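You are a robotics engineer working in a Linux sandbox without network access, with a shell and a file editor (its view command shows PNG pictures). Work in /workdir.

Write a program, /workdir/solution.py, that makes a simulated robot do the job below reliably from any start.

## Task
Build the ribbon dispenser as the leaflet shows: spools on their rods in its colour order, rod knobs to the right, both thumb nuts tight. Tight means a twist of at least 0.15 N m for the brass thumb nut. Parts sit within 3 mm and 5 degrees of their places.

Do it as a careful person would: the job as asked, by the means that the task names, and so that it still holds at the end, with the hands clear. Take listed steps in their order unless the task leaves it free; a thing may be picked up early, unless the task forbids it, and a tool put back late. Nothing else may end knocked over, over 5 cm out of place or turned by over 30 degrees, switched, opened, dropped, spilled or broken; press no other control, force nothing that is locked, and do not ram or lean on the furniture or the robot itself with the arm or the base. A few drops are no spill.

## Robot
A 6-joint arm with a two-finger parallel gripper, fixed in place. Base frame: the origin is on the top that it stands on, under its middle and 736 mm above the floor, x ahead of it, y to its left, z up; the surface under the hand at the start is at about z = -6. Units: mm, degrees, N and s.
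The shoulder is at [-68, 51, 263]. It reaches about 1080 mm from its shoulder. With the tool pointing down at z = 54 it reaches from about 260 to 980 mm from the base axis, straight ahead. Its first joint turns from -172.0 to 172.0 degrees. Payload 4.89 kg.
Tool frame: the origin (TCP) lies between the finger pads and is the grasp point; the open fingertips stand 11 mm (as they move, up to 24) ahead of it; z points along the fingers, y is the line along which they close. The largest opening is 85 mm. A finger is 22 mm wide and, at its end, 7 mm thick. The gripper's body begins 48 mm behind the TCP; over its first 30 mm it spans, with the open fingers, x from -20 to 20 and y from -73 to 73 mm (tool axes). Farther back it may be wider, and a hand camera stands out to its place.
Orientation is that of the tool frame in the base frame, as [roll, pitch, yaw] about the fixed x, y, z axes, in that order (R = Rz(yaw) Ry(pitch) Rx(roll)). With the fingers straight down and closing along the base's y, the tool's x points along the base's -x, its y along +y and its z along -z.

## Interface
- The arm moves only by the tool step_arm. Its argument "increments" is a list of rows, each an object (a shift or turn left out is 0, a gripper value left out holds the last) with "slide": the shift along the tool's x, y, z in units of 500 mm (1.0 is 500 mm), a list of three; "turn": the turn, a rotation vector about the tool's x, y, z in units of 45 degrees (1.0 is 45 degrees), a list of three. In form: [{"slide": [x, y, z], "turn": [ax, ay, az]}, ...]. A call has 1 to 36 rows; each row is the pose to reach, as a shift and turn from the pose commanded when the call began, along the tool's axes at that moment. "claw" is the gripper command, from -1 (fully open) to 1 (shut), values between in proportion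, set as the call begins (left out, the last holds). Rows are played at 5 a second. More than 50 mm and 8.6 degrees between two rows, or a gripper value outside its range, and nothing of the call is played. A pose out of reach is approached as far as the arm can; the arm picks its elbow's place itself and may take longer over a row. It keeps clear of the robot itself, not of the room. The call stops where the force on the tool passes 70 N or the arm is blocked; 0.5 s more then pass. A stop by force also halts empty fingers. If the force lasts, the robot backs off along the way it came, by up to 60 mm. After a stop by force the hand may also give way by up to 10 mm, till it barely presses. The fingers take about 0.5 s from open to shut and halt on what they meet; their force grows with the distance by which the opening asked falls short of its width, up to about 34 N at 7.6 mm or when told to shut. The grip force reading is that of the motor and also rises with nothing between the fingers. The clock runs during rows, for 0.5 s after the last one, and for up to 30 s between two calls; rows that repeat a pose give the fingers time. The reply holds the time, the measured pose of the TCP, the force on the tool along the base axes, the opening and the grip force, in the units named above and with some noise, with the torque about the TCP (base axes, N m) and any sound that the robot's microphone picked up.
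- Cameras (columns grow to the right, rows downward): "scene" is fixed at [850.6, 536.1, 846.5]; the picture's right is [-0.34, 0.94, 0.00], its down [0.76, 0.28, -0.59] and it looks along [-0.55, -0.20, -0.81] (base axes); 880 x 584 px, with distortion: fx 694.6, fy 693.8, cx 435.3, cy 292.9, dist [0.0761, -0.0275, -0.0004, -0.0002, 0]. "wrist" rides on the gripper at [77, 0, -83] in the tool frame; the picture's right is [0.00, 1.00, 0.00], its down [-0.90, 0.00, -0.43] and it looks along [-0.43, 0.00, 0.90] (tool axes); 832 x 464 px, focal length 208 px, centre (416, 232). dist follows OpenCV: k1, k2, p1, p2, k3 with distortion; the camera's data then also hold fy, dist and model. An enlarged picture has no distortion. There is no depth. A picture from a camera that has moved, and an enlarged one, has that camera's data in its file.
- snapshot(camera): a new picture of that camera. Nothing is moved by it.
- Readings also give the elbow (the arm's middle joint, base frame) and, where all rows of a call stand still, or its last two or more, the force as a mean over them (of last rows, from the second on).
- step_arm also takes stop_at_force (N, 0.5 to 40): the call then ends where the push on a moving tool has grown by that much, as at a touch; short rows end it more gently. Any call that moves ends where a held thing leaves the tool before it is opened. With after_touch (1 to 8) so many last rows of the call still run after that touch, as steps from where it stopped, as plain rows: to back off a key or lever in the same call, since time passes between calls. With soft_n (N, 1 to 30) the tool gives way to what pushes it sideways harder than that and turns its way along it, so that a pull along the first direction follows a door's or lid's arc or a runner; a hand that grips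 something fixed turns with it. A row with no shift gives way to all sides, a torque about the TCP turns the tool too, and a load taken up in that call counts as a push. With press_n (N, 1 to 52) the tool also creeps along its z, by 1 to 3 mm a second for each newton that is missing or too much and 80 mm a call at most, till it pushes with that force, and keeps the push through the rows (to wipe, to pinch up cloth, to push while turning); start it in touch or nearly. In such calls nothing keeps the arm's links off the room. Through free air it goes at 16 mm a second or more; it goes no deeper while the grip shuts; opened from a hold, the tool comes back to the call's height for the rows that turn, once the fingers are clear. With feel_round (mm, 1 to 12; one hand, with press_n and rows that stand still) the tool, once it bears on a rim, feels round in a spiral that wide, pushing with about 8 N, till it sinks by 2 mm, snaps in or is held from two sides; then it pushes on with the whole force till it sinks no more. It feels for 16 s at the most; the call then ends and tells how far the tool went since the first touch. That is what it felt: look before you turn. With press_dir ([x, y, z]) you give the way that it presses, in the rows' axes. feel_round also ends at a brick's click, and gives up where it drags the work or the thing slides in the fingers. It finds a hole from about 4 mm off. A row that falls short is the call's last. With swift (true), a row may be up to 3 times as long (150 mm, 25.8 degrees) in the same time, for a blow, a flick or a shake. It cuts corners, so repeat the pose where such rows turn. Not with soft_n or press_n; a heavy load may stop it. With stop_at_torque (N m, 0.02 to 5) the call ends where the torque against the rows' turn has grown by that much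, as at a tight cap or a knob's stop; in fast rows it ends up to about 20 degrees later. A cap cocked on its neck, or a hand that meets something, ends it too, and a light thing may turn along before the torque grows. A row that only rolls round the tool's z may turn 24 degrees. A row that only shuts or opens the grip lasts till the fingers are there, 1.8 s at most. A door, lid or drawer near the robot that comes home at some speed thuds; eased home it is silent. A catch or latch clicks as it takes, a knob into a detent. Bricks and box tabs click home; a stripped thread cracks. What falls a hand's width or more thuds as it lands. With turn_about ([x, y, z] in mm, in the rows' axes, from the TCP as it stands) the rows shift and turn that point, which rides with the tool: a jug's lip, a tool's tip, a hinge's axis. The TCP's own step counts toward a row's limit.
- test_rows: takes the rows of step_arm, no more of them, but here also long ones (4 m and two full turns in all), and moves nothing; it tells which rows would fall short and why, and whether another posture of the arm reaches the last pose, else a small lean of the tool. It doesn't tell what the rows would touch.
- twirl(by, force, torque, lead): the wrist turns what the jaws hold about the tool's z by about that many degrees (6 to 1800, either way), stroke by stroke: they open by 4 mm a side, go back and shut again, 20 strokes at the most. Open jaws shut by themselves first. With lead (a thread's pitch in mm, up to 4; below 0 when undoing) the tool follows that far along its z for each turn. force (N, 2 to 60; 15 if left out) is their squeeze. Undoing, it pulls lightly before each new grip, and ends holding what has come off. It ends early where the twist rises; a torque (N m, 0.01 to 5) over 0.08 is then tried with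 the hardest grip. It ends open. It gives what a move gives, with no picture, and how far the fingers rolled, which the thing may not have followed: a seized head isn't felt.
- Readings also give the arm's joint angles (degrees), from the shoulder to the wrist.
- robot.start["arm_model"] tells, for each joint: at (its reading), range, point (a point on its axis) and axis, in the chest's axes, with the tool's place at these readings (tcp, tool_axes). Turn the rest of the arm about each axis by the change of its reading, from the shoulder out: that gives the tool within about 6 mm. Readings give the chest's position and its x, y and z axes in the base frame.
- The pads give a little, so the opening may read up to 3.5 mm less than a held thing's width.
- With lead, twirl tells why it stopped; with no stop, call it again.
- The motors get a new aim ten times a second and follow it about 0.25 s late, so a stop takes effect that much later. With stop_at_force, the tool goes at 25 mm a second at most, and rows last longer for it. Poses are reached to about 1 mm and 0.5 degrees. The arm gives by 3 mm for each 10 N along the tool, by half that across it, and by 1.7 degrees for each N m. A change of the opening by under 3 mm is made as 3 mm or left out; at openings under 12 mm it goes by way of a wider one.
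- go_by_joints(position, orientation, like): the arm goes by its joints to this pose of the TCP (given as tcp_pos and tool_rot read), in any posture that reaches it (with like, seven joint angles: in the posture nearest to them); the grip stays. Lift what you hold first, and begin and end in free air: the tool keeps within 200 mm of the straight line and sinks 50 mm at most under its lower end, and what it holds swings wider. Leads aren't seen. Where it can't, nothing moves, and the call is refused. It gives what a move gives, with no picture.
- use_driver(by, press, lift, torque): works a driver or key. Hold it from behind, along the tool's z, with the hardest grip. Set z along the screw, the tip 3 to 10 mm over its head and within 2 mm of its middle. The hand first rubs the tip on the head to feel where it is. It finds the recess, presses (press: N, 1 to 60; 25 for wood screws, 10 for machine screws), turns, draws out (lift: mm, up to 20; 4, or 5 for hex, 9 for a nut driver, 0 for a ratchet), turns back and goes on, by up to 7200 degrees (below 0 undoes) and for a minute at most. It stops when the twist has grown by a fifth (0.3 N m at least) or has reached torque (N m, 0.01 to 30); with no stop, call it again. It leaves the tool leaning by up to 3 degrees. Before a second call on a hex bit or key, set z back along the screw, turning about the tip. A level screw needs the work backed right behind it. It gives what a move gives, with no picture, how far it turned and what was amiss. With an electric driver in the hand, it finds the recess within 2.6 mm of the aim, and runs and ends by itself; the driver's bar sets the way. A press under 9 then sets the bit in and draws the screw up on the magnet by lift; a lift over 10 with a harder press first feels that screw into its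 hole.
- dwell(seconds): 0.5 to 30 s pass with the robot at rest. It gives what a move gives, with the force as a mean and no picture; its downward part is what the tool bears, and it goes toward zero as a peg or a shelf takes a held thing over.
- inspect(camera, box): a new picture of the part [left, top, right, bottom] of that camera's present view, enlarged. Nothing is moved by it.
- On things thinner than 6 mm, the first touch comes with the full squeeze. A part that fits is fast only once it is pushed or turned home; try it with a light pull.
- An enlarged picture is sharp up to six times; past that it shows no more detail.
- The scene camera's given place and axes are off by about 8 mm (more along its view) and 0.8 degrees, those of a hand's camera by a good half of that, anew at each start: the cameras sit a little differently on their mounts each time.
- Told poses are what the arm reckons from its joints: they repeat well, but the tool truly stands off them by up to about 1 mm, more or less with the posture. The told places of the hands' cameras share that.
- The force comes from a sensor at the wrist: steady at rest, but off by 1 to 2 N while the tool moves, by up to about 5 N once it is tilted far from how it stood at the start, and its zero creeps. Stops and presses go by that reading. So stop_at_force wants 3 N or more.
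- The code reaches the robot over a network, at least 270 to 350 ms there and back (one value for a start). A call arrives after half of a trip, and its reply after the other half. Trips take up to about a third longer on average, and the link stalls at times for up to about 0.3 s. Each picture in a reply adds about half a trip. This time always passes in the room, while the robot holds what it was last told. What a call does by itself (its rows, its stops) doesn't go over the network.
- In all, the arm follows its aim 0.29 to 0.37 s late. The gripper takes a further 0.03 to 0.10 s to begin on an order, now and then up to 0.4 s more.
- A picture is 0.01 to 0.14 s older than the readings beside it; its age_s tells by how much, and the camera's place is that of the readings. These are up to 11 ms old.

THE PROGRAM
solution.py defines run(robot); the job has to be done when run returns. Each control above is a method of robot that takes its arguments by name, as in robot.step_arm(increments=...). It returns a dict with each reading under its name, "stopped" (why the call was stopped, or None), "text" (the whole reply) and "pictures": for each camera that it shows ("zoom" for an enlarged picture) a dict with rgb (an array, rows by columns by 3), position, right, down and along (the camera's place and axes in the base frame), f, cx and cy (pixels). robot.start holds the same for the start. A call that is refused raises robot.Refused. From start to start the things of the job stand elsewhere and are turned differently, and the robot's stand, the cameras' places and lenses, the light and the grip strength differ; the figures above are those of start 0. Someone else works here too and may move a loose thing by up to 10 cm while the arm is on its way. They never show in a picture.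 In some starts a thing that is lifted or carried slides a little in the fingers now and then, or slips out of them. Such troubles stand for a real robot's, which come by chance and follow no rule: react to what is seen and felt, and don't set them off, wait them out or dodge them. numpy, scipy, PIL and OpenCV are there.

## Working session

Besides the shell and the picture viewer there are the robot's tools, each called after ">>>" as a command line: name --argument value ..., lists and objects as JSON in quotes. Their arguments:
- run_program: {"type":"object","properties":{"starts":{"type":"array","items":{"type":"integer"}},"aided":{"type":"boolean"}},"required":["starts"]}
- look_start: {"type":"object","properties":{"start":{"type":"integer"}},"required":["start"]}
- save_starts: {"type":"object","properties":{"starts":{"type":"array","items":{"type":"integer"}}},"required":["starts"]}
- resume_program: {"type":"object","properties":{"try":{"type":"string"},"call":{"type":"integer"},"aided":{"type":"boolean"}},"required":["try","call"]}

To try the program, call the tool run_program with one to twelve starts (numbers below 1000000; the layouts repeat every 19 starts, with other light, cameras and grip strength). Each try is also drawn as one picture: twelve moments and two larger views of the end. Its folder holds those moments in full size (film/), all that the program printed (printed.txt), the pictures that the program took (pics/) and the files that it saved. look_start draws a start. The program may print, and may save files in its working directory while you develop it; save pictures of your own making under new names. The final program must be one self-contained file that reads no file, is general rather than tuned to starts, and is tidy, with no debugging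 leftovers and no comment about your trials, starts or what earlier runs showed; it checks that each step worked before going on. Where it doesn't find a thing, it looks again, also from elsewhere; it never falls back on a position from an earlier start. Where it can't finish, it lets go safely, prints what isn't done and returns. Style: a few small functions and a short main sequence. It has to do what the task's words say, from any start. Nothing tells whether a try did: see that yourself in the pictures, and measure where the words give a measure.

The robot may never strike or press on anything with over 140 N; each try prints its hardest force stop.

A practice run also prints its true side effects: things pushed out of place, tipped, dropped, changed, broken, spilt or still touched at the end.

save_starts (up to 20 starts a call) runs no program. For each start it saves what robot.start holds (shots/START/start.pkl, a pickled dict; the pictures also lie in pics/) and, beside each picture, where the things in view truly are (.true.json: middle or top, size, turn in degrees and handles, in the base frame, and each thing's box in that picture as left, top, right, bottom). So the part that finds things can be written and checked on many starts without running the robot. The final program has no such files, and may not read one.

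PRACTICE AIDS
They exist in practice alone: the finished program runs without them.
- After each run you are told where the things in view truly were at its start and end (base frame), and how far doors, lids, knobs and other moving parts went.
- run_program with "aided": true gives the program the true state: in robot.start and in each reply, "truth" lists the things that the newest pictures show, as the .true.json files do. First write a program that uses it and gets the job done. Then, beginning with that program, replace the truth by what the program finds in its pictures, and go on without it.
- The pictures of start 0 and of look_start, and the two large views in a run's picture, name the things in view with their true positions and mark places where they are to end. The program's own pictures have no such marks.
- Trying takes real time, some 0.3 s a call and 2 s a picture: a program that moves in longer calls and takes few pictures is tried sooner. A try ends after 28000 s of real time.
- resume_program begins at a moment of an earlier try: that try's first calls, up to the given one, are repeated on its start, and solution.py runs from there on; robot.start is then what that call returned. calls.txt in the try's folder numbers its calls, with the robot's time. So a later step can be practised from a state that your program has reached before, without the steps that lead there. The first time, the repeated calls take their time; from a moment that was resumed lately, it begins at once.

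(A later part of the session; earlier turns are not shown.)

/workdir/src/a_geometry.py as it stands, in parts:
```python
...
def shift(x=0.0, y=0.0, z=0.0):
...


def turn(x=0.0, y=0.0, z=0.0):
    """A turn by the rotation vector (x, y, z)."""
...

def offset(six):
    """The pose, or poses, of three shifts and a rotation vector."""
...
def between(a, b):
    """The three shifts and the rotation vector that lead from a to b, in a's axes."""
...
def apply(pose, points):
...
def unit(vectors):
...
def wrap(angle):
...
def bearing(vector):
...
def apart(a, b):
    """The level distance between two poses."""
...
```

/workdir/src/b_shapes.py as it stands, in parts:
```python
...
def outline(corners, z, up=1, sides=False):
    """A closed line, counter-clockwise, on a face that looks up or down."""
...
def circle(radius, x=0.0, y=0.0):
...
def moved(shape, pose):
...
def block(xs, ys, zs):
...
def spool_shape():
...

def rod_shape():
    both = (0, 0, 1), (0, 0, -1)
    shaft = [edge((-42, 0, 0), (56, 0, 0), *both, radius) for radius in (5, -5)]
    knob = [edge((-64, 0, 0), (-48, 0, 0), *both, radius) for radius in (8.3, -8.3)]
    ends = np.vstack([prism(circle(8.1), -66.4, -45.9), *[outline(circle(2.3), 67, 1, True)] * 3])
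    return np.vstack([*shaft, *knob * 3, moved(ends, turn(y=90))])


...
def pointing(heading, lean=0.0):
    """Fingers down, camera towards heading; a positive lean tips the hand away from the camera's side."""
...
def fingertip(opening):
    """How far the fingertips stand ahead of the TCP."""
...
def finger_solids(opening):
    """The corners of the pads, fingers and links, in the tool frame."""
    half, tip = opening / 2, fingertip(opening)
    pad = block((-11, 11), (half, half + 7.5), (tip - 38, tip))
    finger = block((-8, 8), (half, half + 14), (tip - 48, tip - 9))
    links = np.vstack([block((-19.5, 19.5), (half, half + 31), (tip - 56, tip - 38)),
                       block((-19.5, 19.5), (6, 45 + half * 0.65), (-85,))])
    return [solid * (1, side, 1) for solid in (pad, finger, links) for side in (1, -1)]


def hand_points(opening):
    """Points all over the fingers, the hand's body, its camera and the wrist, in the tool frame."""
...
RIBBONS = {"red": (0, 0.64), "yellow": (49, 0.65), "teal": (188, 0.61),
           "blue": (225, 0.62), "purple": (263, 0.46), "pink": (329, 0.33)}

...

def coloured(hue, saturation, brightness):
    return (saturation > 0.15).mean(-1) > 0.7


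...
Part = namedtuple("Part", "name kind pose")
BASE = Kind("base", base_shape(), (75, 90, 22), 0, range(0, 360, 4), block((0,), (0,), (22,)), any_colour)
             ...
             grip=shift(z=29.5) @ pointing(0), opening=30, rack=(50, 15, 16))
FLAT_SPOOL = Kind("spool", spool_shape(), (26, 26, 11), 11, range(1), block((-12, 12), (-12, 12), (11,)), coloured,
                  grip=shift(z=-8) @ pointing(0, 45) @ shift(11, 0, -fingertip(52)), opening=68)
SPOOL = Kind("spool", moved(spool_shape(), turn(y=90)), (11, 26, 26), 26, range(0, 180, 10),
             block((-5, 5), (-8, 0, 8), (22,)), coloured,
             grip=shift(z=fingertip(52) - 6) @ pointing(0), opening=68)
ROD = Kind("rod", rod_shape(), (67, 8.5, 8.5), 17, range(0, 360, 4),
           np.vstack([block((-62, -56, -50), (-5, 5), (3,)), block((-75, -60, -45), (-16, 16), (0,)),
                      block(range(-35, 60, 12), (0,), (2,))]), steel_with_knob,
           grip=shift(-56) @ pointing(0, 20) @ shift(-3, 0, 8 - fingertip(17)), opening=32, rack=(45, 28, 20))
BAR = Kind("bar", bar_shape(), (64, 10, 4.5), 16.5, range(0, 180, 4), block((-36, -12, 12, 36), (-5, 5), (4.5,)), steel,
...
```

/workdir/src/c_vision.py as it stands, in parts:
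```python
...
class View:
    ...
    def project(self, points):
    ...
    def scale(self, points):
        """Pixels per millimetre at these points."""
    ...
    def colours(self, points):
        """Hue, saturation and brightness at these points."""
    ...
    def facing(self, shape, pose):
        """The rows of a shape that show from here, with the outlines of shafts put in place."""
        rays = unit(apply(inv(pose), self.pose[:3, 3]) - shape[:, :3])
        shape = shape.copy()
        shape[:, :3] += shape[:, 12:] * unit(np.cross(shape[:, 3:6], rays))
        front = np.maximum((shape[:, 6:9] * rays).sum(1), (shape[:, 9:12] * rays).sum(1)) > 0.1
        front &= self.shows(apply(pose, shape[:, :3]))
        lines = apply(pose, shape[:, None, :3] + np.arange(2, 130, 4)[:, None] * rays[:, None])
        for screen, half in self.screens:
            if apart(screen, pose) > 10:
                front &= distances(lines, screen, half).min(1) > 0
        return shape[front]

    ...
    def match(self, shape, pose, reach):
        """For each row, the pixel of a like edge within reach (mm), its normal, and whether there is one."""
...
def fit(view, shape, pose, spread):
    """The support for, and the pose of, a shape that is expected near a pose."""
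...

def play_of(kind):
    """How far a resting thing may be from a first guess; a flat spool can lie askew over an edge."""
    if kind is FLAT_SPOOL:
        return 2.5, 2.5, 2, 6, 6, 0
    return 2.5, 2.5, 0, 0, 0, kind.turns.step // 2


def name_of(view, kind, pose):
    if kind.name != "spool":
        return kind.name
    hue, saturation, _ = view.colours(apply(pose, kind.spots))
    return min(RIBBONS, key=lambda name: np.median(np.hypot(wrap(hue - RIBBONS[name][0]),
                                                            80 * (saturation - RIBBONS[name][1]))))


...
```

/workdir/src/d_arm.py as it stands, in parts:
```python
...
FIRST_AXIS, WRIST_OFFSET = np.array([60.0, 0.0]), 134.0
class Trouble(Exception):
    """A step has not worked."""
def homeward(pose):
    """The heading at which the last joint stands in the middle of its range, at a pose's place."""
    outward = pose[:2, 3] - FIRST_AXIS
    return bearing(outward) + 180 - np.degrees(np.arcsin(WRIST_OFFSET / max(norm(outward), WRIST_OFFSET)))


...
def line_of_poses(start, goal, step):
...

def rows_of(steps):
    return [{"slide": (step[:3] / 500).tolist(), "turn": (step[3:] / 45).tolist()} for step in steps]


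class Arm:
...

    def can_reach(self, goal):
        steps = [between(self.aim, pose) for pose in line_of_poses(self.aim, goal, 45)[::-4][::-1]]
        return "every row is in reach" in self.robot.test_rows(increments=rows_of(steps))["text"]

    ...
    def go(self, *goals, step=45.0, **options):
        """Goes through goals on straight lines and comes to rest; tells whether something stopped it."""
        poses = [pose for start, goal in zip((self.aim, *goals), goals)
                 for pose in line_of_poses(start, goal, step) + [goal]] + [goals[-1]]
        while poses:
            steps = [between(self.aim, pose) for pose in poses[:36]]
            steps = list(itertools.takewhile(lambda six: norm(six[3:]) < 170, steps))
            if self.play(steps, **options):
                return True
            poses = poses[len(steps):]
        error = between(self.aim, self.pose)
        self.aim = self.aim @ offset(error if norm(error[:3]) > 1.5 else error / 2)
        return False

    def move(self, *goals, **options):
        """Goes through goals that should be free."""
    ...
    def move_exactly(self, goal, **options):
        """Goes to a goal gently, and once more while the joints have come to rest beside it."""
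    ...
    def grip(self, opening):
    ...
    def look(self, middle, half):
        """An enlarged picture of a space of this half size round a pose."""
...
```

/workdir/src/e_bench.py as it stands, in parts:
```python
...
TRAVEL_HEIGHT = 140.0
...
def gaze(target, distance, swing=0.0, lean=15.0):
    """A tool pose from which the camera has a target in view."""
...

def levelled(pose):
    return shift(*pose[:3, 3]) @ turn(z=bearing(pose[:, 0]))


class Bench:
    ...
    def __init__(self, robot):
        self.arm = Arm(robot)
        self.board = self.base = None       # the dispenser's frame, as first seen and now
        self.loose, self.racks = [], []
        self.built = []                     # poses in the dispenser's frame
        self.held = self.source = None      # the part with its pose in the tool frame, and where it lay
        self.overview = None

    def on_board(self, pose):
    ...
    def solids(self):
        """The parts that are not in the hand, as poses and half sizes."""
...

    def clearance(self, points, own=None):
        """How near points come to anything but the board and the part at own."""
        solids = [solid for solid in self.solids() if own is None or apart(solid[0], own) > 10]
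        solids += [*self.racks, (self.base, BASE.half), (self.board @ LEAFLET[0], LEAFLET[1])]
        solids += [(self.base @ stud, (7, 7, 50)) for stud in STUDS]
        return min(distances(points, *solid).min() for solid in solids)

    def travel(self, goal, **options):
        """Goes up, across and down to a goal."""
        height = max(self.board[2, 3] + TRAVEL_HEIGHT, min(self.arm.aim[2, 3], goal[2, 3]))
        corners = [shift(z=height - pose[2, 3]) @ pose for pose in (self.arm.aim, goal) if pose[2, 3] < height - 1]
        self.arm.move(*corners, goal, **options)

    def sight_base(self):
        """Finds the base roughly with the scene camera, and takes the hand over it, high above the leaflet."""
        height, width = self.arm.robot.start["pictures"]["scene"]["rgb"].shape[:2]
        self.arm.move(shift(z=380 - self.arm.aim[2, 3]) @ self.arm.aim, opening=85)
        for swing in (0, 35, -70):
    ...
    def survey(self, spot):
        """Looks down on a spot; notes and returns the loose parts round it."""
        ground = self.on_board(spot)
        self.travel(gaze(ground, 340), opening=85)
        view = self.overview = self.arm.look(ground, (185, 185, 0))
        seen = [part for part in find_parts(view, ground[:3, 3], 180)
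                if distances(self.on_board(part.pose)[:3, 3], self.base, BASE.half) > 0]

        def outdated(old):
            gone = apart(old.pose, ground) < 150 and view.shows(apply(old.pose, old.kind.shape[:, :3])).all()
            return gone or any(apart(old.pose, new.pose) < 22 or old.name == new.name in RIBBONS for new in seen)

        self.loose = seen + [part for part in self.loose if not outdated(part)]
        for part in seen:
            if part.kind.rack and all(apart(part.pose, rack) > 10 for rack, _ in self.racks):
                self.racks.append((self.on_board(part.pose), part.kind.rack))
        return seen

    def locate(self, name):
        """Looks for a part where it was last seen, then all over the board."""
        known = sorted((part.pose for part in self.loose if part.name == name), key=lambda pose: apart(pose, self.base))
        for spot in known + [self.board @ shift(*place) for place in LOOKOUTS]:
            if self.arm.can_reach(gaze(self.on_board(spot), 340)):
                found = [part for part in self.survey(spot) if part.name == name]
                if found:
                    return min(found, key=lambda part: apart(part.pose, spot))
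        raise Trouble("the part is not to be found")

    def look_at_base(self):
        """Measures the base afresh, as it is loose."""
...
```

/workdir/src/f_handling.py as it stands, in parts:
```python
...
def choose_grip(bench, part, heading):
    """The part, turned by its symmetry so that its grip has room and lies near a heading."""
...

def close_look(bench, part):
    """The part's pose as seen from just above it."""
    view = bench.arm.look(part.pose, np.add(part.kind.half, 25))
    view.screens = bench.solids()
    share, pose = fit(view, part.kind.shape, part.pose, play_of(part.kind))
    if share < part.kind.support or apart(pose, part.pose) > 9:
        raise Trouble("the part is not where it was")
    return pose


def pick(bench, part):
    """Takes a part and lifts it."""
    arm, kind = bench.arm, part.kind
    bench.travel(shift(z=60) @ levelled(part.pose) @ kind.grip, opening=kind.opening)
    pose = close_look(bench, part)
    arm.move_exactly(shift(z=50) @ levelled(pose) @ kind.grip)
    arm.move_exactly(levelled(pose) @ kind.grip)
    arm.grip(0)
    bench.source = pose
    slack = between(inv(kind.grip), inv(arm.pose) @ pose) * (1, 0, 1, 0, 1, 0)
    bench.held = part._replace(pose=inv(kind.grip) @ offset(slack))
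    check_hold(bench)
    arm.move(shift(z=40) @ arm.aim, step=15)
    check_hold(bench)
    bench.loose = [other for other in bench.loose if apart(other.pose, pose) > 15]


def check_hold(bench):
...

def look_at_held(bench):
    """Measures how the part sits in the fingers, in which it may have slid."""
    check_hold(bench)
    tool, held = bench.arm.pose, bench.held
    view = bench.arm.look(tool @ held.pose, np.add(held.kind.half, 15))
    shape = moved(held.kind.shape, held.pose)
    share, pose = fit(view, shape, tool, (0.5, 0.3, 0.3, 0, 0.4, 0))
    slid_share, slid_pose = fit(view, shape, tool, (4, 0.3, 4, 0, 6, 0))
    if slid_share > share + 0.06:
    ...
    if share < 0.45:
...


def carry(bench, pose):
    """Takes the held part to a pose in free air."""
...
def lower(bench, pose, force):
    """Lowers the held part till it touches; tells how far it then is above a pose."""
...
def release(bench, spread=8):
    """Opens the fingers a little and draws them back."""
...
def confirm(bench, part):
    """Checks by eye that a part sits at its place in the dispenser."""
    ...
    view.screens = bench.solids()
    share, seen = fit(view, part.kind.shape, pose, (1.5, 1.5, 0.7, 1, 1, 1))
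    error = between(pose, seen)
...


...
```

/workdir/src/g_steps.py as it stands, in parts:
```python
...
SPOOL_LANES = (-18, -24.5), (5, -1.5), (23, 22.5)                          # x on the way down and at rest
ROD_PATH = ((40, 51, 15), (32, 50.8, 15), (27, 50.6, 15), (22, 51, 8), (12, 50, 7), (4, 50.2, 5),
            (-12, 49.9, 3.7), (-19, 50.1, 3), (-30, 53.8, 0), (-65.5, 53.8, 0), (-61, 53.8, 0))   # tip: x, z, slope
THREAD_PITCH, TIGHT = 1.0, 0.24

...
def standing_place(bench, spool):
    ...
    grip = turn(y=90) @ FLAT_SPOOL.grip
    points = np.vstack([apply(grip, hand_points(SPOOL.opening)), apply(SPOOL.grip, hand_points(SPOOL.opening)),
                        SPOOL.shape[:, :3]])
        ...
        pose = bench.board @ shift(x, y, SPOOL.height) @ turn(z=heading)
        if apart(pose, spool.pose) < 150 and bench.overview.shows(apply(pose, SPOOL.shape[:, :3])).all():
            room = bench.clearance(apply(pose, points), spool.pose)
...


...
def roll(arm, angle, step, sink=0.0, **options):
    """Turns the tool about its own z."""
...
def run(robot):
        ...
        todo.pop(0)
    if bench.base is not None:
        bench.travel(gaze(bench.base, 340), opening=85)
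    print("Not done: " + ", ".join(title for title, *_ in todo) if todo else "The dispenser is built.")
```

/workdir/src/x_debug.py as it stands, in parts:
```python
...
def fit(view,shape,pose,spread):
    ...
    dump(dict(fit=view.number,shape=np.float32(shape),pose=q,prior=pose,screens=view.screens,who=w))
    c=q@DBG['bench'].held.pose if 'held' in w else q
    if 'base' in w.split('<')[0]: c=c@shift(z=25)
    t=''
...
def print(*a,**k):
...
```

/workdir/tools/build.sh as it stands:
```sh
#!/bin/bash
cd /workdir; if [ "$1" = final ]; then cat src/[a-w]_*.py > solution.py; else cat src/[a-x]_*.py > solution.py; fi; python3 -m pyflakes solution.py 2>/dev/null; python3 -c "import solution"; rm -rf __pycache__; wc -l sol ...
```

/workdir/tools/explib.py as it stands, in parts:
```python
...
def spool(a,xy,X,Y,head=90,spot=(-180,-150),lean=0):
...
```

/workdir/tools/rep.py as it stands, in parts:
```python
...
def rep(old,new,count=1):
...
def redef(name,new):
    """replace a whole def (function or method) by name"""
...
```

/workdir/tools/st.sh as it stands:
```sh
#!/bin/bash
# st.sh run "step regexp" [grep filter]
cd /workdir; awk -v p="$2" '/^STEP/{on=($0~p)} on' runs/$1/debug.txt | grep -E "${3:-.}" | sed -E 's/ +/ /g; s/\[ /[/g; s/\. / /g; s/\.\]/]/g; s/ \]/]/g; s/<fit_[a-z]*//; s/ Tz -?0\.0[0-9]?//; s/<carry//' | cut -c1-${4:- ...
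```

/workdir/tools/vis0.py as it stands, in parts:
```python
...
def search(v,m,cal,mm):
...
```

```bash
cd /workdir && python3 - <<'E'
exec(open('tools/rep.py').read())
rep('"pink": (329, 0.33)','"pink": (334, 0.34)')
redef('coloured','''
def ribbon_gaps(hue, saturation):
    """How unlike each of the ribbons these colours are."""
    return np.array([np.median(np.hypot(wrap(hue - tone), 80 * (saturation - depth)), -1)
                     for tone, depth in RIBBONS.values()])


def ribbon(hue, saturation, brightness):
    return ribbon_gaps(hue, saturation).min(0) < 20
''')
rep(', coloured,',', ribbon,',2)
redef('name_of','''
def name_of(view, kind, pose):
    if kind.name != "spool":
        return kind.name
    return list(RIBBONS)[ribbon_gaps(*view.colours(apply(pose, kind.spots))[:2]).argmin()]
''')
rep('''def rod_shape():''','''def standing_spool_shape():
    flanges = [outline(circle(26), z, 0, True) for z in (-9.4, 9.4)]
    return moved(np.vstack([spool_shape(), *flanges]), turn(y=90))


def rod_shape():''')
rep('moved(spool_shape(), turn(y=90)), (11','standing_spool_shape(), (11')
rep('''(22,)), ribbon,
''','''(22,)), ribbon, support=0.5,
''')
rep('@ pointing(0), opening=68)','@ pointing(0), opening=78)')
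rep('rack=(45, 28, 20)','rack=(42, 20, 19)',2)
rep("    half, tip = opening / 2, fingertip(opening)\n    pad = block((-11, 11), (half, half + 7.5)","    half, tip = opening / 2, fingertip(opening)\n    pad = block((-11, 11), (half - 0.8, half + 7.5)")
rep('''def play_of(kind):''','''def trace(view, shape, pose):
    """The edges of a shape that a picture shows, shifted so that they lie exactly on it at this pose."""
    fitted = fit(view, shape, pose, (0.7,) * 6)[1]
    rows = view.facing(shape, fitted)
    pixels, _, found = view.match(rows, fitted, 0.8)
    points = apply(pose, rows[:, :3])
    points += (pixels - view.project(points)) / view.scale(points)[:, None] @ view.pose[:3, :2].T
    return np.c_[apply(inv(pose), points), rows[:, 3:12], np.zeros(len(rows))][found]


def play_of(kind):''')
redef('play_of','''
def play_of(kind):
    """How far a resting thing may be from a first guess: a spool can lie askew over an edge, or roll."""
    if kind is FLAT_SPOOL:
        return 2.5, 2.5, 2, 6, 6, 0
    return 2.5, 6 if kind is SPOOL else 2.5, 0, 0, 0, kind.turns.step // 2
''')
# arm
rep('''def rows_of(steps):''','''def path_through(poses, step):
    """The rows from the first pose through the others, with a halt at each."""
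    return [pose for start, goal in zip(poses, poses[1:]) for pose in line_of_poses(start, goal, step) + [goal]]


def rows_of(steps):''')
redef('can_reach','''
    def can_reach(self, *goals):
        poses, steps = path_through((self.aim, *goals), 45), [np.zeros(6)]
        for pose in poses[::-(len(poses) // 36 + 1)][::-1]:
            step = between(self.aim, pose)
            if norm(step[3:] - steps[-1][3:]) > 180:
                step[3:] -= 360 * unit(step[3:])
            steps.append(step)
        try:
            return "every row is in reach" in self.robot.test_rows(increments=rows_of(steps[1:]))["text"]
        except self.robot.Refused:
            return False
''')
rep('''        poses = [pose for start, goal in zip((self.aim, *goals), goals)
                 for pose in line_of_poses(start, goal, step) + [goal]] + [goals[-1]]
''','''        poses = path_through((self.aim, *goals), step) + [goals[-1]]
''')
# bench
redef('travel','''
    def travel(self, goal, **options):
        """Goes up, across and down to a goal; near the robot, the hand may have to turn farther out."""
        height = max(self.board[2, 3] + TRAVEL_HEIGHT, min(self.arm.aim[2, 3], goal[2, 3]))
        first, last = (shift(z=max(height - pose[2, 3], 0)) @ pose for pose in (self.arm.aim, goal))
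        for route in ((first, last, goal), (first, outward(first), outward(last), last, goal)):
            if self.arm.can_reach(*route):
                return self.arm.move(*route, **options)
        raise Trouble("the arm finds no way")
''')
rep('''def levelled(pose):''','''def outward(pose):
    """A pose, shifted to the middle of the arm's reach."""
    return shift(*FIRST_AXIS + 480 * unit(pose[:2, 3] - FIRST_AXIS) - pose[:2, 3]) @ pose


def levelled(pose):''')
rep('''    outward = pose[:2, 3] - FIRST_AXIS
    return bearing(outward) + 180 - np.degrees(np.arcsin(WRIST_OFFSET / max(norm(outward), WRIST_OFFSET)))''','''    spoke = pose[:2, 3] - FIRST_AXIS
    return bearing(spoke) + 180 - np.degrees(np.arcsin(WRIST_OFFSET / max(norm(spoke), WRIST_OFFSET)))''')
rep('''        solids = [solid for solid in self.solids() if own is None or apart(solid[0], own) > 10]
        solids += [*self.racks, (self.base, BASE.half),''','''        solids = [solid for solid in self.solids() + self.racks if apart(solid[0], own) > 15]
        solids += [(self.base, BASE.half),''')
rep("def clearance(self, points, own=None)","def clearance(self, points, own)")
rep("all(apart(part.pose, rack) > 10","all(apart(part.pose, rack) > 15")
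rep('''        self.travel(gaze(ground, 340), opening=85)
        view''','''        gazes = (gaze(ground, distance, lean=lean) for distance, lean in ((340, 15), (300, 0), (280, 30), (260, -15)))
        goal = next(filter(self.arm.can_reach, gazes), None)
        if goal is None:
            return []
        self.travel(goal, opening=85)
        view''')
rep('''            if self.arm.can_reach(gaze(self.on_board(spot), 340)):
                found = [part for part in self.survey(spot) if part.name == name]
                if found:
                    return min(found, key=lambda part: apart(part.pose, spot))
''','''            found = [part for part in self.survey(spot) if part.name == name]
            if found:
                return min(found, key=lambda part: apart(part.pose, spot))
''')
rep("        self.overview = None\n","        self.held_edges = self.overview = None\n")
# handling
redef('close_look','''
def hover_over(bench, part):
    """Holds the open hand over a part; returns the part's pose as seen from there."""
    kind, pose = part.kind, part.pose
    bench.travel(shift(z=55) @ levelled(pose) @ kind.grip, opening=kind.opening)
    for _ in range(4):
        view = bench.arm.look(pose, np.add(kind.half, 25))
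        view.screens = bench.solids()
        share, seen = fit(view, kind.shape, pose, play_of(kind))
        if share < 0.6:
            break
        if apart(seen, pose) < 3:
            return seen
        pose = seen
        bench.arm.move(shift(z=55) @ levelled(pose) @ kind.grip)
    raise Trouble("the part is not where it was")
''')
redef('pick','''
def pick(bench, part):
    """Takes a part and lifts it."""
    arm, kind = bench.arm, part.kind
    pose = hover_over(bench, part)
    arm.move_exactly(levelled(pose) @ kind.grip)
    arm.grip(0)
    slack = between(inv(kind.grip), inv(arm.pose) @ pose) * (1, 0, 1, 0, 1, 0)
    bench.held, bench.source = part._replace(pose=inv(kind.grip) @ offset(slack)), pose
    bench.held_edges = trace(view_of_held(bench), kind.shape, arm.pose @ bench.held.pose)
    arm.move(shift(z=40) @ arm.aim, step=15)
    check_hold(bench)
    bench.loose = [other for other in bench.loose if apart(other.pose, pose) > 20]
''')
redef('look_at_held','''
def view_of_held(bench):
    check_hold(bench)
    return bench.arm.look(bench.arm.pose @ bench.held.pose, np.add(bench.held.kind.half, 15))


def look_at_held(bench):
    """Measures how far the part has slid in the fingers."""
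    view, tool, held = view_of_held(bench), bench.arm.pose, bench.held
    shape = moved(bench.held_edges, held.pose)
    share, pose = fit(view, shape, tool, (0.3, 0.3, 0.3, 0, 0.2, 0))
    slid_share, slid_pose = fit(view, shape, tool, (4, 0.3, 4, 0, 5, 0))
    if slid_share > share + 0.05:
        share, pose = slid_share, slid_pose
    if share < 0.45:
        raise Trouble("the part has slid too far in the fingers")
    bench.held = held._replace(pose=inv(tool) @ pose @ held.pose)
''')
rep("if apart(screen, pose) > 10:","if apart(screen, pose) > 15:")
rep("(1.5, 1.5, 0.7, 1, 1, 1))","(1.5, 1.5, 0.4, 0.7, 0.7, 0.7))")
# steps
rep('''ROD_PATH = ((40, 51, 15), (32, 50.8, 15), (27, 50.6, 15), (22, 51, 8), (12, 50, 7), (4, 50.2, 5),
            (-12, 49.9, 3.7), (-19, 50.1, 3), (-30, 53.8, 0), (-65.5, 53.8, 0), (-61, 53.8, 0))   # tip: x, z, slope
''','''ROD_PATH = ((40, 76, 15), (39, 52.5, 15), (33, 51, 15), (27, 51.2, 15), (22, 52.3, 9), (12, 50.6, 8), (4, 51.5, 5.5),
            (-11, 50.6, 4.5), (-19, 51.5, 3), (-30, 54.3, 0), (-65.5, 54.3, 0), (-61, 54.3, 0))   # tip: x, z, slope
ROD_FEELERS = (0, 1.2), (0, -1.2), (1.2, 0), (-1.2, 0), (0, 2.4), (0, -2.4)                      # y, z
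''')
rep("apply(grip, hand_points(SPOOL.opening))","apply(grip, hand_points(FLAT_SPOOL.opening))")
rep('''        if apart(pose, spool.pose) < 150 and bench.overview''','''        near = apart(pose, spool.pose) < 170 and norm(pose[:2, 3] - FIRST_AXIS) > 330
        if near and bench.overview''')
redef('fit_rod','''
def thread(bench, y):
    """Feeds the held rod through a row of spools; backs it out again if it finds no way."""
    def feed(index, feeler, force):
        x, z, slope = ROD_PATH[index]
        pose = bench.base @ shift(x, y + feeler[0], z + feeler[1]) @ turn(z=180) @ turn(y=slope) @ shift(-ROD.half[0])
        return not bench.arm.go(pose @ inv(bench.held.pose), step=3, stop_at_force=force)

    reached, feeler, feelers = -1, (0, 0), list(ROD_FEELERS)
    while reached < len(ROD_PATH) - 1:
        if feed(reached + 1, feeler, 3.5):
            reached += 1
        elif feelers:
            feeler, reached = feelers.pop(0), max(reached - 1, 0)
            feed(reached, feeler, 6)
        else:
            for index in range(reached, -1, -1):
                feed(index, (0, 0), 10)
            raise Trouble("the rod catches")
        check_hold(bench)


def fit_rod(bench, y):
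    place = shift(5, y, 53) @ turn(z=180)
    pick(bench, choose_grip(bench, bench.locate("rod"), 180))
    carry(bench, bench.base @ shift(108, 0, 45) @ place @ turn(y=15))
    bench.look_at_base()
    thread(bench, y)
    lower(bench, bench.base @ shift(1) @ place, 3)
    release(bench)
    confirm(bench, Part("rod", ROD, place))
''')
rep('''    if bench.base is not None:
        bench.travel(gaze(bench.base, 340), opening=85)''','''    if bench.base is not None:
        bench.survey(bench.base)''')
rep("if 'held' in w else q","if 'look_at_held' in w else q")
E
tools/build.sh
```

```text
1171 solution.py
```

>>> run_program --starts '[3,5,7,8,12,16]' --aided true

```text
start 3: the program ran to its end; ended at 1293 s after 750 calls; force stops 0; side effects: none; picture: runs/019_start3/film.png
truly, at the start (base frame, mm): green side panel middle [330.0, 178.0, 36.0], turned 3.0 degrees; green side panel middle [385.0, 181.0, 36.0], turned 3.0 degrees; spool rod middle [674.0, 186.0, 21.0], turned -177.0 degrees; spool rod middle [729.0, 188.0, 21.0], turned -177.0 degrees; pink ribbon spool middle [305.0, 57.0, 15.0], turned 3.0 degrees; red ribbon spool middle [771.0, 64.0, 15.0], turned 3.0 degrees; yellow ribbon spool middle [675.0, -25.0, 15.0], turned 3.0 degrees; teal ribbon spool middle [404.0, -55.0, 15.0], turned 42.0 degrees; purple ribbon spool middle [676.0, 60.0, 15.0], turned 3.0 degrees; blue ribbon spool middle [384.0, 77.0, 15.0], turned 168.0 degrees; guide bar middle [784.0, 195.0, 21.0], turned 93.0 degrees; brass thumb nut middle [504.0, -13.0, 12.0], turned -156.0 degrees; brass thumb nut middle [593.0, 12.0, 12.0], turned 175.0 degrees
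truly, at the end (base frame, mm): green side panel middle [573.0, 146.0, 42.0], turned 2.0 degrees; green side panel middle [491.0, 143.0, 42.0], turned 2.0 degrees; spool rod middle [537.0, 175.0, 57.0], turned -88.0 degrees; spool rod middle [539.0, 115.0, 57.0], turned -88.0 degrees; pink ribbon spool middle [512.0, 114.0, 56.0], turned -88.0 degrees; red ribbon spool middle [534.0, 114.0, 56.0], turned -88.0 degrees; yellow ribbon spool middle [556.0, 115.0, 56.0], turned 92.0 degrees; teal ribbon spool middle [510.0, 174.0, 56.0], turned 92.0 degrees; purple ribbon spool middle [532.0, 175.0, 56.0], turned -88.0 degrees; blue ribbon spool middle [555.0, 176.0, 56.0], turned 92.0 degrees; guide bar middle [536.0, 58.0, 39.0], turned -177.0 degrees; brass thumb nut middle [507.0, -15.0, 12.0], turned -157.0 degrees; brass thumb nut middle [485.0, 56.0, 51.0], turned 163.0 degrees; dispenser base middle [533.0, 128.0, 29.0], turned 2.0 degrees; cream work board middle [534.0, 103.0, 9.0], turned 3.0 degrees; leaflet middle [474.0, 399.0, 131.0], turned 5.0 degrees
left nut: the part does not sit at its place.
left nut: the part does not go in.
left nut: the part does not go in.
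Not done: left nut, right nut

start 5: the program ran to its end; ended at 1437 s after 802 calls; force stops 0; side effects: none; picture: runs/019_start5/film.png
truly, at the start (base frame, mm): green side panel middle [82.0, 374.0, 37.0], turned 48.0 degrees; green side panel middle [119.0, 415.0, 37.0], turned 48.0 degrees; spool rod middle [319.0, 624.0, 22.0], turned -132.0 degrees; spool rod middle [356.0, 664.0, 22.0], turned -132.0 degrees; pink ribbon spool middle [151.0, 271.0, 16.0], turned 48.0 degrees; red ribbon spool middle [458.0, 597.0, 16.0], turned 99.0 degrees; yellow ribbon spool middle [470.0, 475.0, 16.0], turned 48.0 degrees; teal ribbon spool middle [333.0, 267.0, 15.0], turned 37.0 degrees; purple ribbon spool middle [410.0, 536.0, 16.0], turned 48.0 degrees; blue ribbon spool middle [207.0, 342.0, 16.0], turned 48.0 degrees; guide bar middle [390.0, 708.0, 21.0], turned 138.0 degrees; brass thumb nut middle [289.0, 334.0, 12.0], turned -144.0 degrees; brass thumb nut middle [354.0, 388.0, 12.0], turned -178.0 degrees; leaflet middle [15.0, 648.0, 132.0], turned 43.0 degrees; dispenser base middle [260.0, 482.0, 30.0], turned 48.0 degrees; cream work board middle [279.0, 466.0, 10.0], turned 48.0 degrees
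truly, at the end (base frame, mm): green side panel middle [220.0, 464.0, 43.0], turned 47.0 degrees; green side panel middle [275.0, 524.0, 43.0], turned 47.0 degrees; spool rod middle [231.0, 521.0, 58.0], turned -43.0 degrees; spool rod middle [274.0, 479.0, 58.0], turned -42.0 degrees; pink ribbon spool middle [256.0, 459.0, 56.0], turned 138.0 degrees; red ribbon spool middle [271.0, 475.0, 56.0], turned -43.0 degrees; yellow ribbon spool middle [286.0, 491.0, 56.0], turned 137.0 degrees; teal ribbon spool middle [212.0, 500.0, 56.0], turned -43.0 degrees; purple ribbon spool middle [227.0, 517.0, 56.0], turned -43.0 degrees; blue ribbon spool middle [243.0, 533.0, 56.0], turned -43.0 degrees; guide bar middle [312.0, 436.0, 39.0], turned 47.0 degrees; brass thumb nut middle [346.0, 472.0, 51.0], turned -137.0 degrees; brass thumb nut middle [278.0, 398.0, 51.0], turned -177.0 degrees; dispenser base middle [261.0, 483.0, 30.0], turned 47.0 degrees; cream work board middle [279.0, 466.0, 10.0], turned 48.0 degrees; leaflet middle [15.0, 648.0, 132.0], turned 43.0 degrees
The dispenser is built.

start 7: the program crashed; ended at 4 s after 3 calls; force stops 0; side effects: none; picture: runs/019_start7/film.png
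truly, at the start (base frame, mm): green side panel middle [350.0, -111.0, 34.0], turned -48.0 degrees; green side panel middle [388.0, -151.0, 34.0], turned -48.0 degrees; spool rod middle [576.0, -371.0, 19.0], turned 132.0 degrees; spool rod middle [614.0, -411.0, 19.0], turned 132.0 degrees; pink ribbon spool middle [242.0, -170.0, 13.0], turned -48.0 degrees; red ribbon spool middle [545.0, -523.0, 13.0], turned -48.0 degrees; yellow ribbon spool middle [414.0, -506.0, 13.0], turned -48.0 degrees; teal ribbon spool middle [217.0, -297.0, 13.0], turned 18.0 degrees; purple ribbon spool middle [481.0, -453.0, 13.0], turned -48.0 degrees; blue ribbon spool middle [306.0, -233.0, 13.0], turned -48.0 degrees; guide bar middle [654.0, -450.0, 19.0], turned 42.0 degrees; brass thumb nut middle [290.0, -349.0, 10.0], turned -132.0 degrees; brass thumb nut middle [394.0, -438.0, 10.0], turned 46.0 degrees; leaflet middle [597.0, -40.0, 129.0], turned -46.0 degrees; dispenser base middle [441.0, -299.0, 27.0], turned -48.0 degrees; cream work board middle [423.0, -316.0, 7.0], turned -48.0 degrees
truly, at the end (base frame, mm): green side panel middle [350.0, -111.0, 34.0], turned -48.0 degrees; green side panel middle [388.0, -151.0, 34.0], turned -48.0 degrees; spool rod middle [576.0, -371.0, 19.0], turned 132.0 degrees; spool rod middle [614.0, -411.0, 19.0], turned 132.0 degrees; pink ribbon spool middle [242.0, -170.0, 13.0], turned -48.0 degrees; red ribbon spool middle [545.0, -523.0, 13.0], turned -48.0 degrees; yellow ribbon spool middle [414.0, -506.0, 13.0], turned -48.0 degrees; teal ribbon spool middle [217.0, -297.0, 13.0], turned 18.0 degrees; purple ribbon spool middle [481.0, -453.0, 13.0], turned -48.0 degrees; blue ribbon spool middle [306.0, -233.0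, 13.0], turned -48.0 degrees; guide bar middle [654.0, -450.0, 19.0], turned 42.0 degrees; brass thumb nut middle [290.0, -349.0, 10.0], turned -132.0 degrees; brass thumb nut middle [394.0, -438.0, 10.0], turned 46.0 degrees; leaflet middle [597.0, -40.0, 129.0], turned -46.0 degrees; dispenser base middle [441.0, -299.0, 27.0], turned -48.0 degrees; cream work board middle [423.0, -316.0, 7.0], turned -48.0 degrees
Traceback (most recent call last):
  File "solution.py", line 1092, in run
    while todo and attempt(bench, *todo[0]):
                   ~~~~~~~^^^^^^^^^^^^^^^^^
  File "solution.py", line 1167, in attempt
    note('STEP',title); return _attempt(bench,title,*a)
                               ~~~~~~~~^^^^^^^^^^^^^^^^
  File "solution.py", line 1082, in attempt
    step(bench, *arguments)
    ~~~~^^^^^^^^^^^^^^^^^^^
  File "solution.py", line 912, in get_bearings
    bench.sight_base()
    ~~~~~~~~~~~~~~~~^^
  File "solution.py", line 693, in sight_base
    share, pose = find_base(view, np.array([400.0, 0, 0]), 600, (5, 5, 6, 0, 0, 2))
                  ~~~~~~~~~^^^^^^^^^^^^^^^^^^^^^^^^^^^^^^^^^^^^^^^^^^^^^^^^^^^^^^^^
  File "solution.py", line 503, in find_base
    for pose in sweep(view, BASE, ground, reach, 4)]
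                ~~~~~^^^^^^^^^^^^^^^^^^^^^^^^^^^^^^
  File "solution.py", line 398, in sweep
    better[better] = kind.looks(*view.colours(places[better][:, None] + apply(turn(z=angle), kind.spots)))
                                 ~~~~~~~~~~~~^^^^^^^^^^^^^^^^^^^^^^^^^^^^^^^^^^^^^^^^^^^^^^^^^^^^^^^^^^^^
  File "solution.py", line 327, in colours
    rgb = np.float32(sample(self.rgb, self.project(points)) / self.white)
                     ~~~~~~^^^^^^^^^^^^^^^^^^^^^^^^^^^^^^^^
  File "solution.py", line 271, in sample
    values = cv2.remap(image, places, None, cv2.INTER_LINEAR)
cv2.error: OpenCV(4.12.0) /io/opencv/modules/imgproc/src/imgwarp.cpp:1713: error: (-215:Assertion failed) dst.cols < SHRT_MAX && dst.rows < SHRT_MAX && src.cols < SHRT_MAX && src.rows < SHRT_MAX in function 'remap'

start 8: the program ran to its end; ended at 1799 s after 1101 calls; force stops 0; side effects: none; picture: runs/019_start8/film.png
truly, at the start (base frame, mm): green side panel middle [347.0, 197.0, 29.0], turned 1.0 degrees; green side panel middle [402.0, 198.0, 29.0], turned 1.0 degrees; spool rod middle [692.0, 194.0, 14.0], turned -179.0 degrees; spool rod middle [747.0, 196.0, 14.0], turned -179.0 degrees; pink ribbon spool middle [320.0, 76.0, 8.0], turned 1.0 degrees; red ribbon spool middle [785.0, 70.0, 8.0], turned 1.0 degrees; yellow ribbon spool middle [687.0, -17.0, 8.0], turned 1.0 degrees; teal ribbon spool middle [413.0, -44.0, 8.0], turned 161.0 degrees; purple ribbon spool middle [690.0, 68.0, 8.0], turned 1.0 degrees; blue ribbon spool middle [399.0, 40.0, 8.0], turned 62.0 degrees; guide bar middle [802.0, 201.0, 14.0], turned 91.0 degrees; brass thumb nut middle [493.0, -11.0, 5.0], turned -99.0 degrees; brass thumb nut middle [586.0, -9.0, 5.0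], turned 1.0 degrees
truly, at the end (base frame, mm): green side panel middle [590.0, 158.0, 35.0], turned 0.0 degrees; green side panel middle [509.0, 158.0, 35.0], turned 0.0 degrees; spool rod middle [555.0, 189.0, 50.0], turned -90.0 degrees; spool rod middle [555.0, 128.0, 50.0], turned -90.0 degrees; pink ribbon spool middle [528.0, 129.0, 49.0], turned -90.0 degrees; red ribbon spool middle [550.0, 128.0, 49.0], turned -90.0 degrees; yellow ribbon spool middle [572.0, 128.0, 49.0], turned 90.0 degrees; teal ribbon spool middle [528.0, 188.0, 49.0], turned -90.0 degrees; purple ribbon spool middle [551.0, 189.0, 49.0], turned -90.0 degrees; blue ribbon spool middle [573.0, 189.0, 49.0], turned -90.0 degrees; guide bar middle [550.0, 72.0, 32.0], turned -180.0 degrees; brass thumb nut middle [600.0, 71.0, 44.0], turned -125.0 degrees; brass thumb nut middle [500.0, 71.0, 44.0], turned -29.0 degrees; dispenser base middle [550.0, 141.0, 22.0], turned 0.0 degrees; cream work board middle [550.0, 116.0, 2.0], turned 1.0 degrees; leaflet middle [659.0, 408.0, 124.0], turned 2.0 degrees
pink spool: the hand met something on its way.
Putting the part back: the part is not in the fingers.
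right nut: the part does not go in.
right nut: the part does not go in.
The dispenser is built.

start 12: the program ran to its end; ended at 342 s after 186 calls; force stops 0; side effects: none; picture: runs/019_start12/film.png
truly, at the start (base frame, mm): green side panel middle [103.0, 353.0, 29.0], turned 47.0 degrees; green side panel middle [140.0, 393.0, 29.0], turned 47.0 degrees; spool rod middle [342.0, 600.0, 15.0], turned -133.0 degrees; spool rod middle [379.0, 641.0, 15.0], turned -133.0 degrees; pink ribbon spool middle [171.0, 250.0, 9.0], turned 47.0 degrees; red ribbon spool middle [500.0, 574.0, 9.0], turned -142.0 degrees; yellow ribbon spool middle [491.0, 451.0, 9.0], turned 47.0 degrees; teal ribbon spool middle [296.0, 170.0, 7.0], turned -37.0 degrees; purple ribbon spool middle [422.0, 526.0, 9.0], turned 128.0 degrees; blue ribbon spool middle [228.0, 319.0, 9.0], turned 47.0 degrees; guide bar middle [414.0, 685.0, 14.0], turned 137.0 degrees; brass thumb nut middle [347.0, 316.0, 5.0], turned -69.0 degrees; brass thumb nut middle [448.0, 386.0, 5.0], turned -146.0 degrees; cream work board middle [301.0, 443.0, 3.0], turned 47.0 degrees; dispenser base middle [282.0, 460.0, 23.0], turned 47.0 degrees
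truly, at the end (base frame, mm): green side panel middle [297.0, 501.0, 35.0], turned 47.0 degrees; green side panel middle [242.0, 442.0, 35.0], turned 47.0 degrees; spool rod middle [342.0, 600.0, 15.0], turned -133.0 degrees; spool rod middle [379.0, 641.0, 15.0], turned -133.0 degrees; pink ribbon spool middle [171.0, 250.0, 9.0], turned 47.0 degrees; red ribbon spool middle [500.0, 574.0, 9.0], turned -142.0 degrees; yellow ribbon spool middle [491.0, 451.0, 9.0], turned 47.0 degrees; teal ribbon spool middle [231.0, 473.0, 45.0], turned 137.0 degrees; purple ribbon spool middle [404.0, 494.0, 24.0], turned 46.0 degrees; blue ribbon spool middle [228.0, 319.0, 9.0], turned 47.0 degrees; guide bar middle [414.0, 685.0, 14.0], turned 137.0 degrees; brass thumb nut middle [347.0, 316.0, 5.0], turned -69.0 degrees; brass thumb nut middle [448.0, 386.0, 5.0], turned -146.0 degrees; dispenser base middle [282.0, 460.0, 23.0], turned 47.0 degrees; cream work board middle [301.0, 443.0, 3.0], turned 47.0 degrees; leaflet middle [72.0, 635.0, 124.0], turned 42.0 degrees
finding the base: the base is not where it was seen.
finding the base: the base is not where it was seen.
right panel: the hand met something on its way.
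Putting the part back: the part is not in the fingers.
purple spool: the hand met something on its way.
Putting the part back: the part is not in the fingers.
purple spool: there is no room for the hand.
purple spool: there is no room for the hand.
Not done: purple spool, blue spool, rod of the teal spool's row, pink spool, red spool, yellow spool, rod of the pink spool's row, guide bar, left nut, right nut

start 16: the program ran to its end; ended at 552 s after 292 calls; force stops 0; side effects: none; picture: runs/019_start16/film.png
truly, at the start (base frame, mm): green side panel middle [352.0, 179.0, 36.0], turned -1.0 degrees; green side panel middle [407.0, 178.0, 36.0], turned -1.0 degrees; spool rod middle [696.0, 163.0, 21.0], turned 179.0 degrees; spool rod middle [751.0, 162.0, 21.0], turned 179.0 degrees; pink ribbon spool middle [319.0, 60.0, 15.0], turned -1.0 degrees; red ribbon spool middle [784.0, 35.0, 15.0], turned -1.0 degrees; yellow ribbon spool middle [644.0, -61.0, 15.0], turned 25.0 degrees; teal ribbon spool middle [415.0, -84.0, 14.0], turned 92.0 degrees; purple ribbon spool middle [689.0, 37.0, 15.0], turned -1.0 degrees; blue ribbon spool middle [416.0, 26.0, 15.0], turned -157.0 degrees; guide bar middle [807.0, 165.0, 21.0], turned 89.0 degrees; brass thumb nut middle [535.0, -32.0, 12.0], turned 159.0 degrees; brass thumb nut middle [583.0, -35.0, 12.0], turned -1.0 degrees; dispenser base middle [551.0, 115.0, 29.0], turned -1.0 degrees; cream work board middle [550.0, 90.0, 9.0], turned -1.0 degrees; leaflet middle [572.0, 403.0, 131.0], turned 1.0 degrees
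truly, at the end (base frame, mm): green side panel middle [591.0, 132.0, 42.0], turned -1.0 degrees; green side panel middle [510.0, 133.0, 42.0], turned -1.0 degrees; spool rod middle [557.0, 163.0, 57.0], turned -91.0 degrees; spool rod middle [751.0, 162.0, 21.0], turned 179.0 degrees; pink ribbon spool middle [291.0, 146.0, 30.0], turned -58.0 degrees; red ribbon spool middle [784.0, 35.0, 15.0], turned -1.0 degrees; yellow ribbon spool middle [644.0, -61.0, 15.0], turned 25.0 degrees; teal ribbon spool middle [530.0, 163.0, 56.0], turned -91.0 degrees; purple ribbon spool middle [552.0, 163.0, 56.0], turned -91.0 degrees; blue ribbon spool middle [574.0, 162.0, 56.0], turned 89.0 degrees; guide bar middle [807.0, 165.0, 21.0], turned 89.0 degrees; brass thumb nut middle [535.0, -32.0, 12.0], turned 159.0 degrees; brass thumb nut middle [583.0, -35.0, 12.0], turned -1.0 degrees; dispenser base middle [551.0, 115.0, 29.0], turned -1.0 degrees; cream work board middle [550.0, 90.0, 9.0], turned -1.0 degrees; leaflet middle [572.0, 403.0, 131.0], turned 1.0 degrees
blue spool: the hand met something on its way.
Putting the part back: the part is not in the fingers.
pink spool: the hand met something on its way.
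Putting the part back: the part is not in the fingers.
pink spool: there is no room for the hand.
pink spool: there is no room for the hand.
Not done: pink spool, red spool, yellow spool, rod of the pink spool's row, guide bar, left nut, right nut
```

```bash
cd /workdir; for s in 8 12 16; do echo == $s; tools/st.sh 019_start$s . . 230 | grep -B3 -A6 "met something" | grep -v -e release -e Putting -e 'travel<survey' | sed 's/ F \[[^]]*\]//'; done
```

```text
== 8
 FIT v55 trace<pick 0.99 [-230.1 -59.8 11.6] d [-0.2 0.1 -0.1 0 0.5 -2.4] -true pink ribbo [-0.3 0.3 0.7] tilt 0
 #250 t465 pick<stand_up [-230.4 -66.6 65.5] Tz -0.15 op 52.1 
 #252 t468 travel [-210.5 -65.9 140.2] Tz -0.13 op 0.0 STOP heard: thud stopped in row 10: the held thing left the tool; the commanded pose is now the measured one
PRINT pink spool: the hand met something on its way.
 #254 t472 travel [-230.7 -66.5 70.9] Tz -0.12 op 0.0 
 SURVEY v56 pink[-187 -54] nut[-58 -151]
== 12
 #65 t122 grip<pick [-199.9 59.5 61.3] op 8.0 
 FIT v18 trace<pick 0.65 [-200 60.2 30.3] d [-0.7 -0 -1.2 -0.3 1.7 -0.2] -true green side [0.1 1 -1.1] tilt 0
 #67 t124 pick [-200.1 59.4 100.9] op 0.0 STOP stopped in row 5: the held thing left the tool; the commanded pose is now the measured one
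PRINT right panel: the hand met something on its way.
 #69 t127 travel [-200.3 58.9 106.3] op 0.0 
 SURVEY v19 pink[-230 -60] blue[-140 -55] panel[-199 59]
--
 #164 t305 grip<pick [142.2 -69.6 40.5] op 50.8 
 FIT v39 trace<pick 0.97 [142.1 -69.9 25.6] d [-0.1 0.1 -0.4 0.7 -0.9 -0.7] -true purple rib [-0.2 -0.3 -0.9] tilt 90
 #166 t308 pick [141.7 -69.8 80.5] op 8.4 STOP stopped in row 5: the held thing left the tool; the commanded pose is now the measured one
PRINT purple spool: the hand met something on its way.
 #168 t311 travel [141.9 -69.7 85.4] op 0.0 
 SURVEY v40 yellow[135 -159] nut[58 -172] rod[199 52] red[233 -82] rod[145 52] bar[255 56] purple^[108 -66]
== 16
 #170 t320 pick<stand_up [-135.4 -98.8 65.1] Tz -0.11 op 51.2 
 #172 t326 travel [-139.4 -102.8 140.1] op 51.2 
 #173 t328 travel [-140.4 -103.6 111.4] Tz -0.1 op 0.0 STOP heard: thud stopped in row 6: the held thing left the tool; the commanded pose is now the measured one
PRINT blue spool: the hand met something on its way.
 #175 t334 travel [-136.1 -99.9 140] Tz -0.13 op 0.0 
 #176 t337 travel [-135.3 -98.1 70.6] op 0.0 
--
 FIT v59 trace<pick 1.00 [-230.2 -60.8 11.3] d [-0 0.3 -0.1 -0.4 0.3 -0.1] -true pink ribbo [0.6 -0.2 0.2] tilt 0
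 #266 t506 pick<stand_up [-229.9 -67.7 66.1] op 52.0 
 #268 t512 travel [-170.9 -82.2 139.7] Tz -0.15 op 0.0 STOP heard: thud stopped in row 22: the held thing left the tool; the commanded pose is now the measured one
PRINT pink spool: the hand met something on its way.
 #270 t518 travel [-230 -67.3 71] Tz -0.1 op 0.0 
 SURVEY v60 pink^[-260 26]
```

```bash
cd /workdir && cat > tools/held.py <<'E'
import sys,re,numpy as np
for run in sys.argv[1:]:
    L=open(f'{run}/debug.txt').read().split('\n'); step=''; n=0; prev=None; lo=[]
    for l in L:
        if l.startswith('STEP'): step=l[5:20]
        if 'FIT' in l and 'look_at_held' in l:
            v=l.split()[1]; u=float(l.split()[3]); d=np.array(re.search(r' d \[(.*?)\]',l).group(1).split(),float); t=re.sub(' +',' ',l[l.find('-true'):])[16:] if '-true' in l else ''
            if prev and prev[0]==v:
                n+=1
                if u>prev[1]+.05 or prev[1]<.75 or abs(prev[2]).max()>.6: print(' ',run[-12:],step,v,prev[1],prev[2][[0,2,4]],prev[3],'|',u,d[[0,2,4]],t)
            prev=(v,u,d,t)
    print(run,n)
E
python3 tools/held.py runs/019_start{3,5,8,12,16}
```

```text
  s/019_start3 teal spool v23 0.92 [-0.7 -0.1  0.1]  [ 0.3 -0.9 0.3] tilt 90 | 0.92 [-0.5 -0.2 -0.5]  [ 0.3 -1. 0.4] tilt 90
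  s/019_start3 purple spool v33 0.95 [-0.8 -0.   0.5]  [-0.2 -0.8 0.2] tilt 91 | 0.95 [-0.8 -0.   0.3]  [-0.2 -0.8 0.3] tilt 91
  s/019_start3 blue spool v46 0.99 [-0.7  0.2  0.2]  [ 0.8 -0.4 -0.4] tilt 90 | 0.98 [-0.3 -0.3 -0. ]  [ 0.5 -0.4 0.1] tilt 90
  s/019_start3 left nut v97 1.0 [-0.3  0.7 -0. ]  [ 0.3 -0. -1.6] tilt 0 | 1.0 [-0.6  1.1 -0.2]  [ 0.2 0.2 -2. ] tilt 0
  s/019_start3 left nut v103 0.95 [-0.7  0.5  0.1]  [-0.6 0.9 -0.7] tilt 0 | 0.95 [-0.8  0.8 -0.7]  [-0.8 1.2 -1. ] tilt 0
  s/019_start3 left nut v105 0.95 [-0.1  0.6 -0.8]  [-1.1 1. -1.4] tilt 0 | 0.95 [-1.6  4.  -4.7]  [-2.8 3.6 -4.8] tilt 0
  s/019_start3 left nut v110 1.0 [-0.5  0.7 -0.3]  [-0.2 0. -1.5] tilt 0 | 1.0 [-0.2  0.3 -0.3]  [-0. -0.2 -1.1] tilt 0
  s/019_start3 left nut v112 0.95 [-0.   0.1 -0.9]  [-0.8 0.9 -2. ] tilt 0 | 0.93 [-0.8  2.  -3.2]  [-1.7 2.3 -3.8] tilt 0
runs/019_start3 22
  s/019_start5 purple spool v33 0.99 [-0.7  0.2  0.4]  [ 0.4 0.6 -0.7] tilt 91 | 0.99 [-0.7  0.1  0.3]  [ 0.4 0.6 -0.7] tilt 91
  s/019_start5 yellow spool v76 0.99 [-0.8 -0.2  0.5]  [ 0.4 0.8 -0.1] tilt 91 | 0.99 [-0.8 -0.2  0.4]  [ 0.4 0.7 -0.1] tilt 91
  s/019_start5 right nut v106 0.97 [-0.4  0.7 -0.3]  [-0.3 0.6 -2.2] tilt 0 | 1.0 [-1.8  4.2 -4.5]  [-2.6 2.7 -5.7] tilt 0
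runs/019_start5 19
  s/019_start8 left panel v11 0.86 [-0.1  0.7 -0.1]  [ 0.2 -0.2 -1.1] tilt 0 | 0.86 [0.4 0.1 0.2]  [ 0.1 -0.8 -0.5] tilt 0
  s/019_start8 purple spool v35 0.99 [-0.6 -1.1 -0.3]  [ 1.3 0.1 -0.9] tilt 89 | 1.0 [ 0.  -1.9 -0.7]  [ 0.8 0.1 -0.1] tilt 89
  s/019_start8 blue spool v44 0.99 [-0.1  0.8  0.2]  [ 0.3 -0.1 -0.2] tilt 90 | 0.99 [0.1 0.6 0.1]  [ 0.2 -0.1 0. ] tilt 90
  s/019_start8 guide bar v93 0.92 [ 0.3  0.8 -0.7] [-0.3 -0.3 -1.3] tilt 0 | 0.92 [ 0.4  0.9 -0.9] [-0.3 -0.3 -1.4] tilt 0
  s/019_start8 right nut v113 0.97 [-0.7  0.7 -0. ]  [-0.7 1.2 -1.6] tilt 1 | 1.0 [-1.6  2.4 -1.9]  [-1.6 2.5 -3.4] tilt 1
runs/019_start8 23
runs/019_start12 5
  /019_start16 teal spool v26 0.99 [-0.3  0.7  0.4]  [ 1.3 -0.3 -0.9] tilt 90 | 0.98 [0.1 0.2 0. ]  [ 0.9 -0.4 -0.4] tilt 90
  /019_start16 blue spool v44 0.99 [-0.4  0.1  0.8]  [ 0.2 -0.1 -0.3] tilt 90 | 1.0 [-0.2 -0.   0.7]  [ 0.2 -0.2 -0.2] tilt 90
runs/019_start16 9
```

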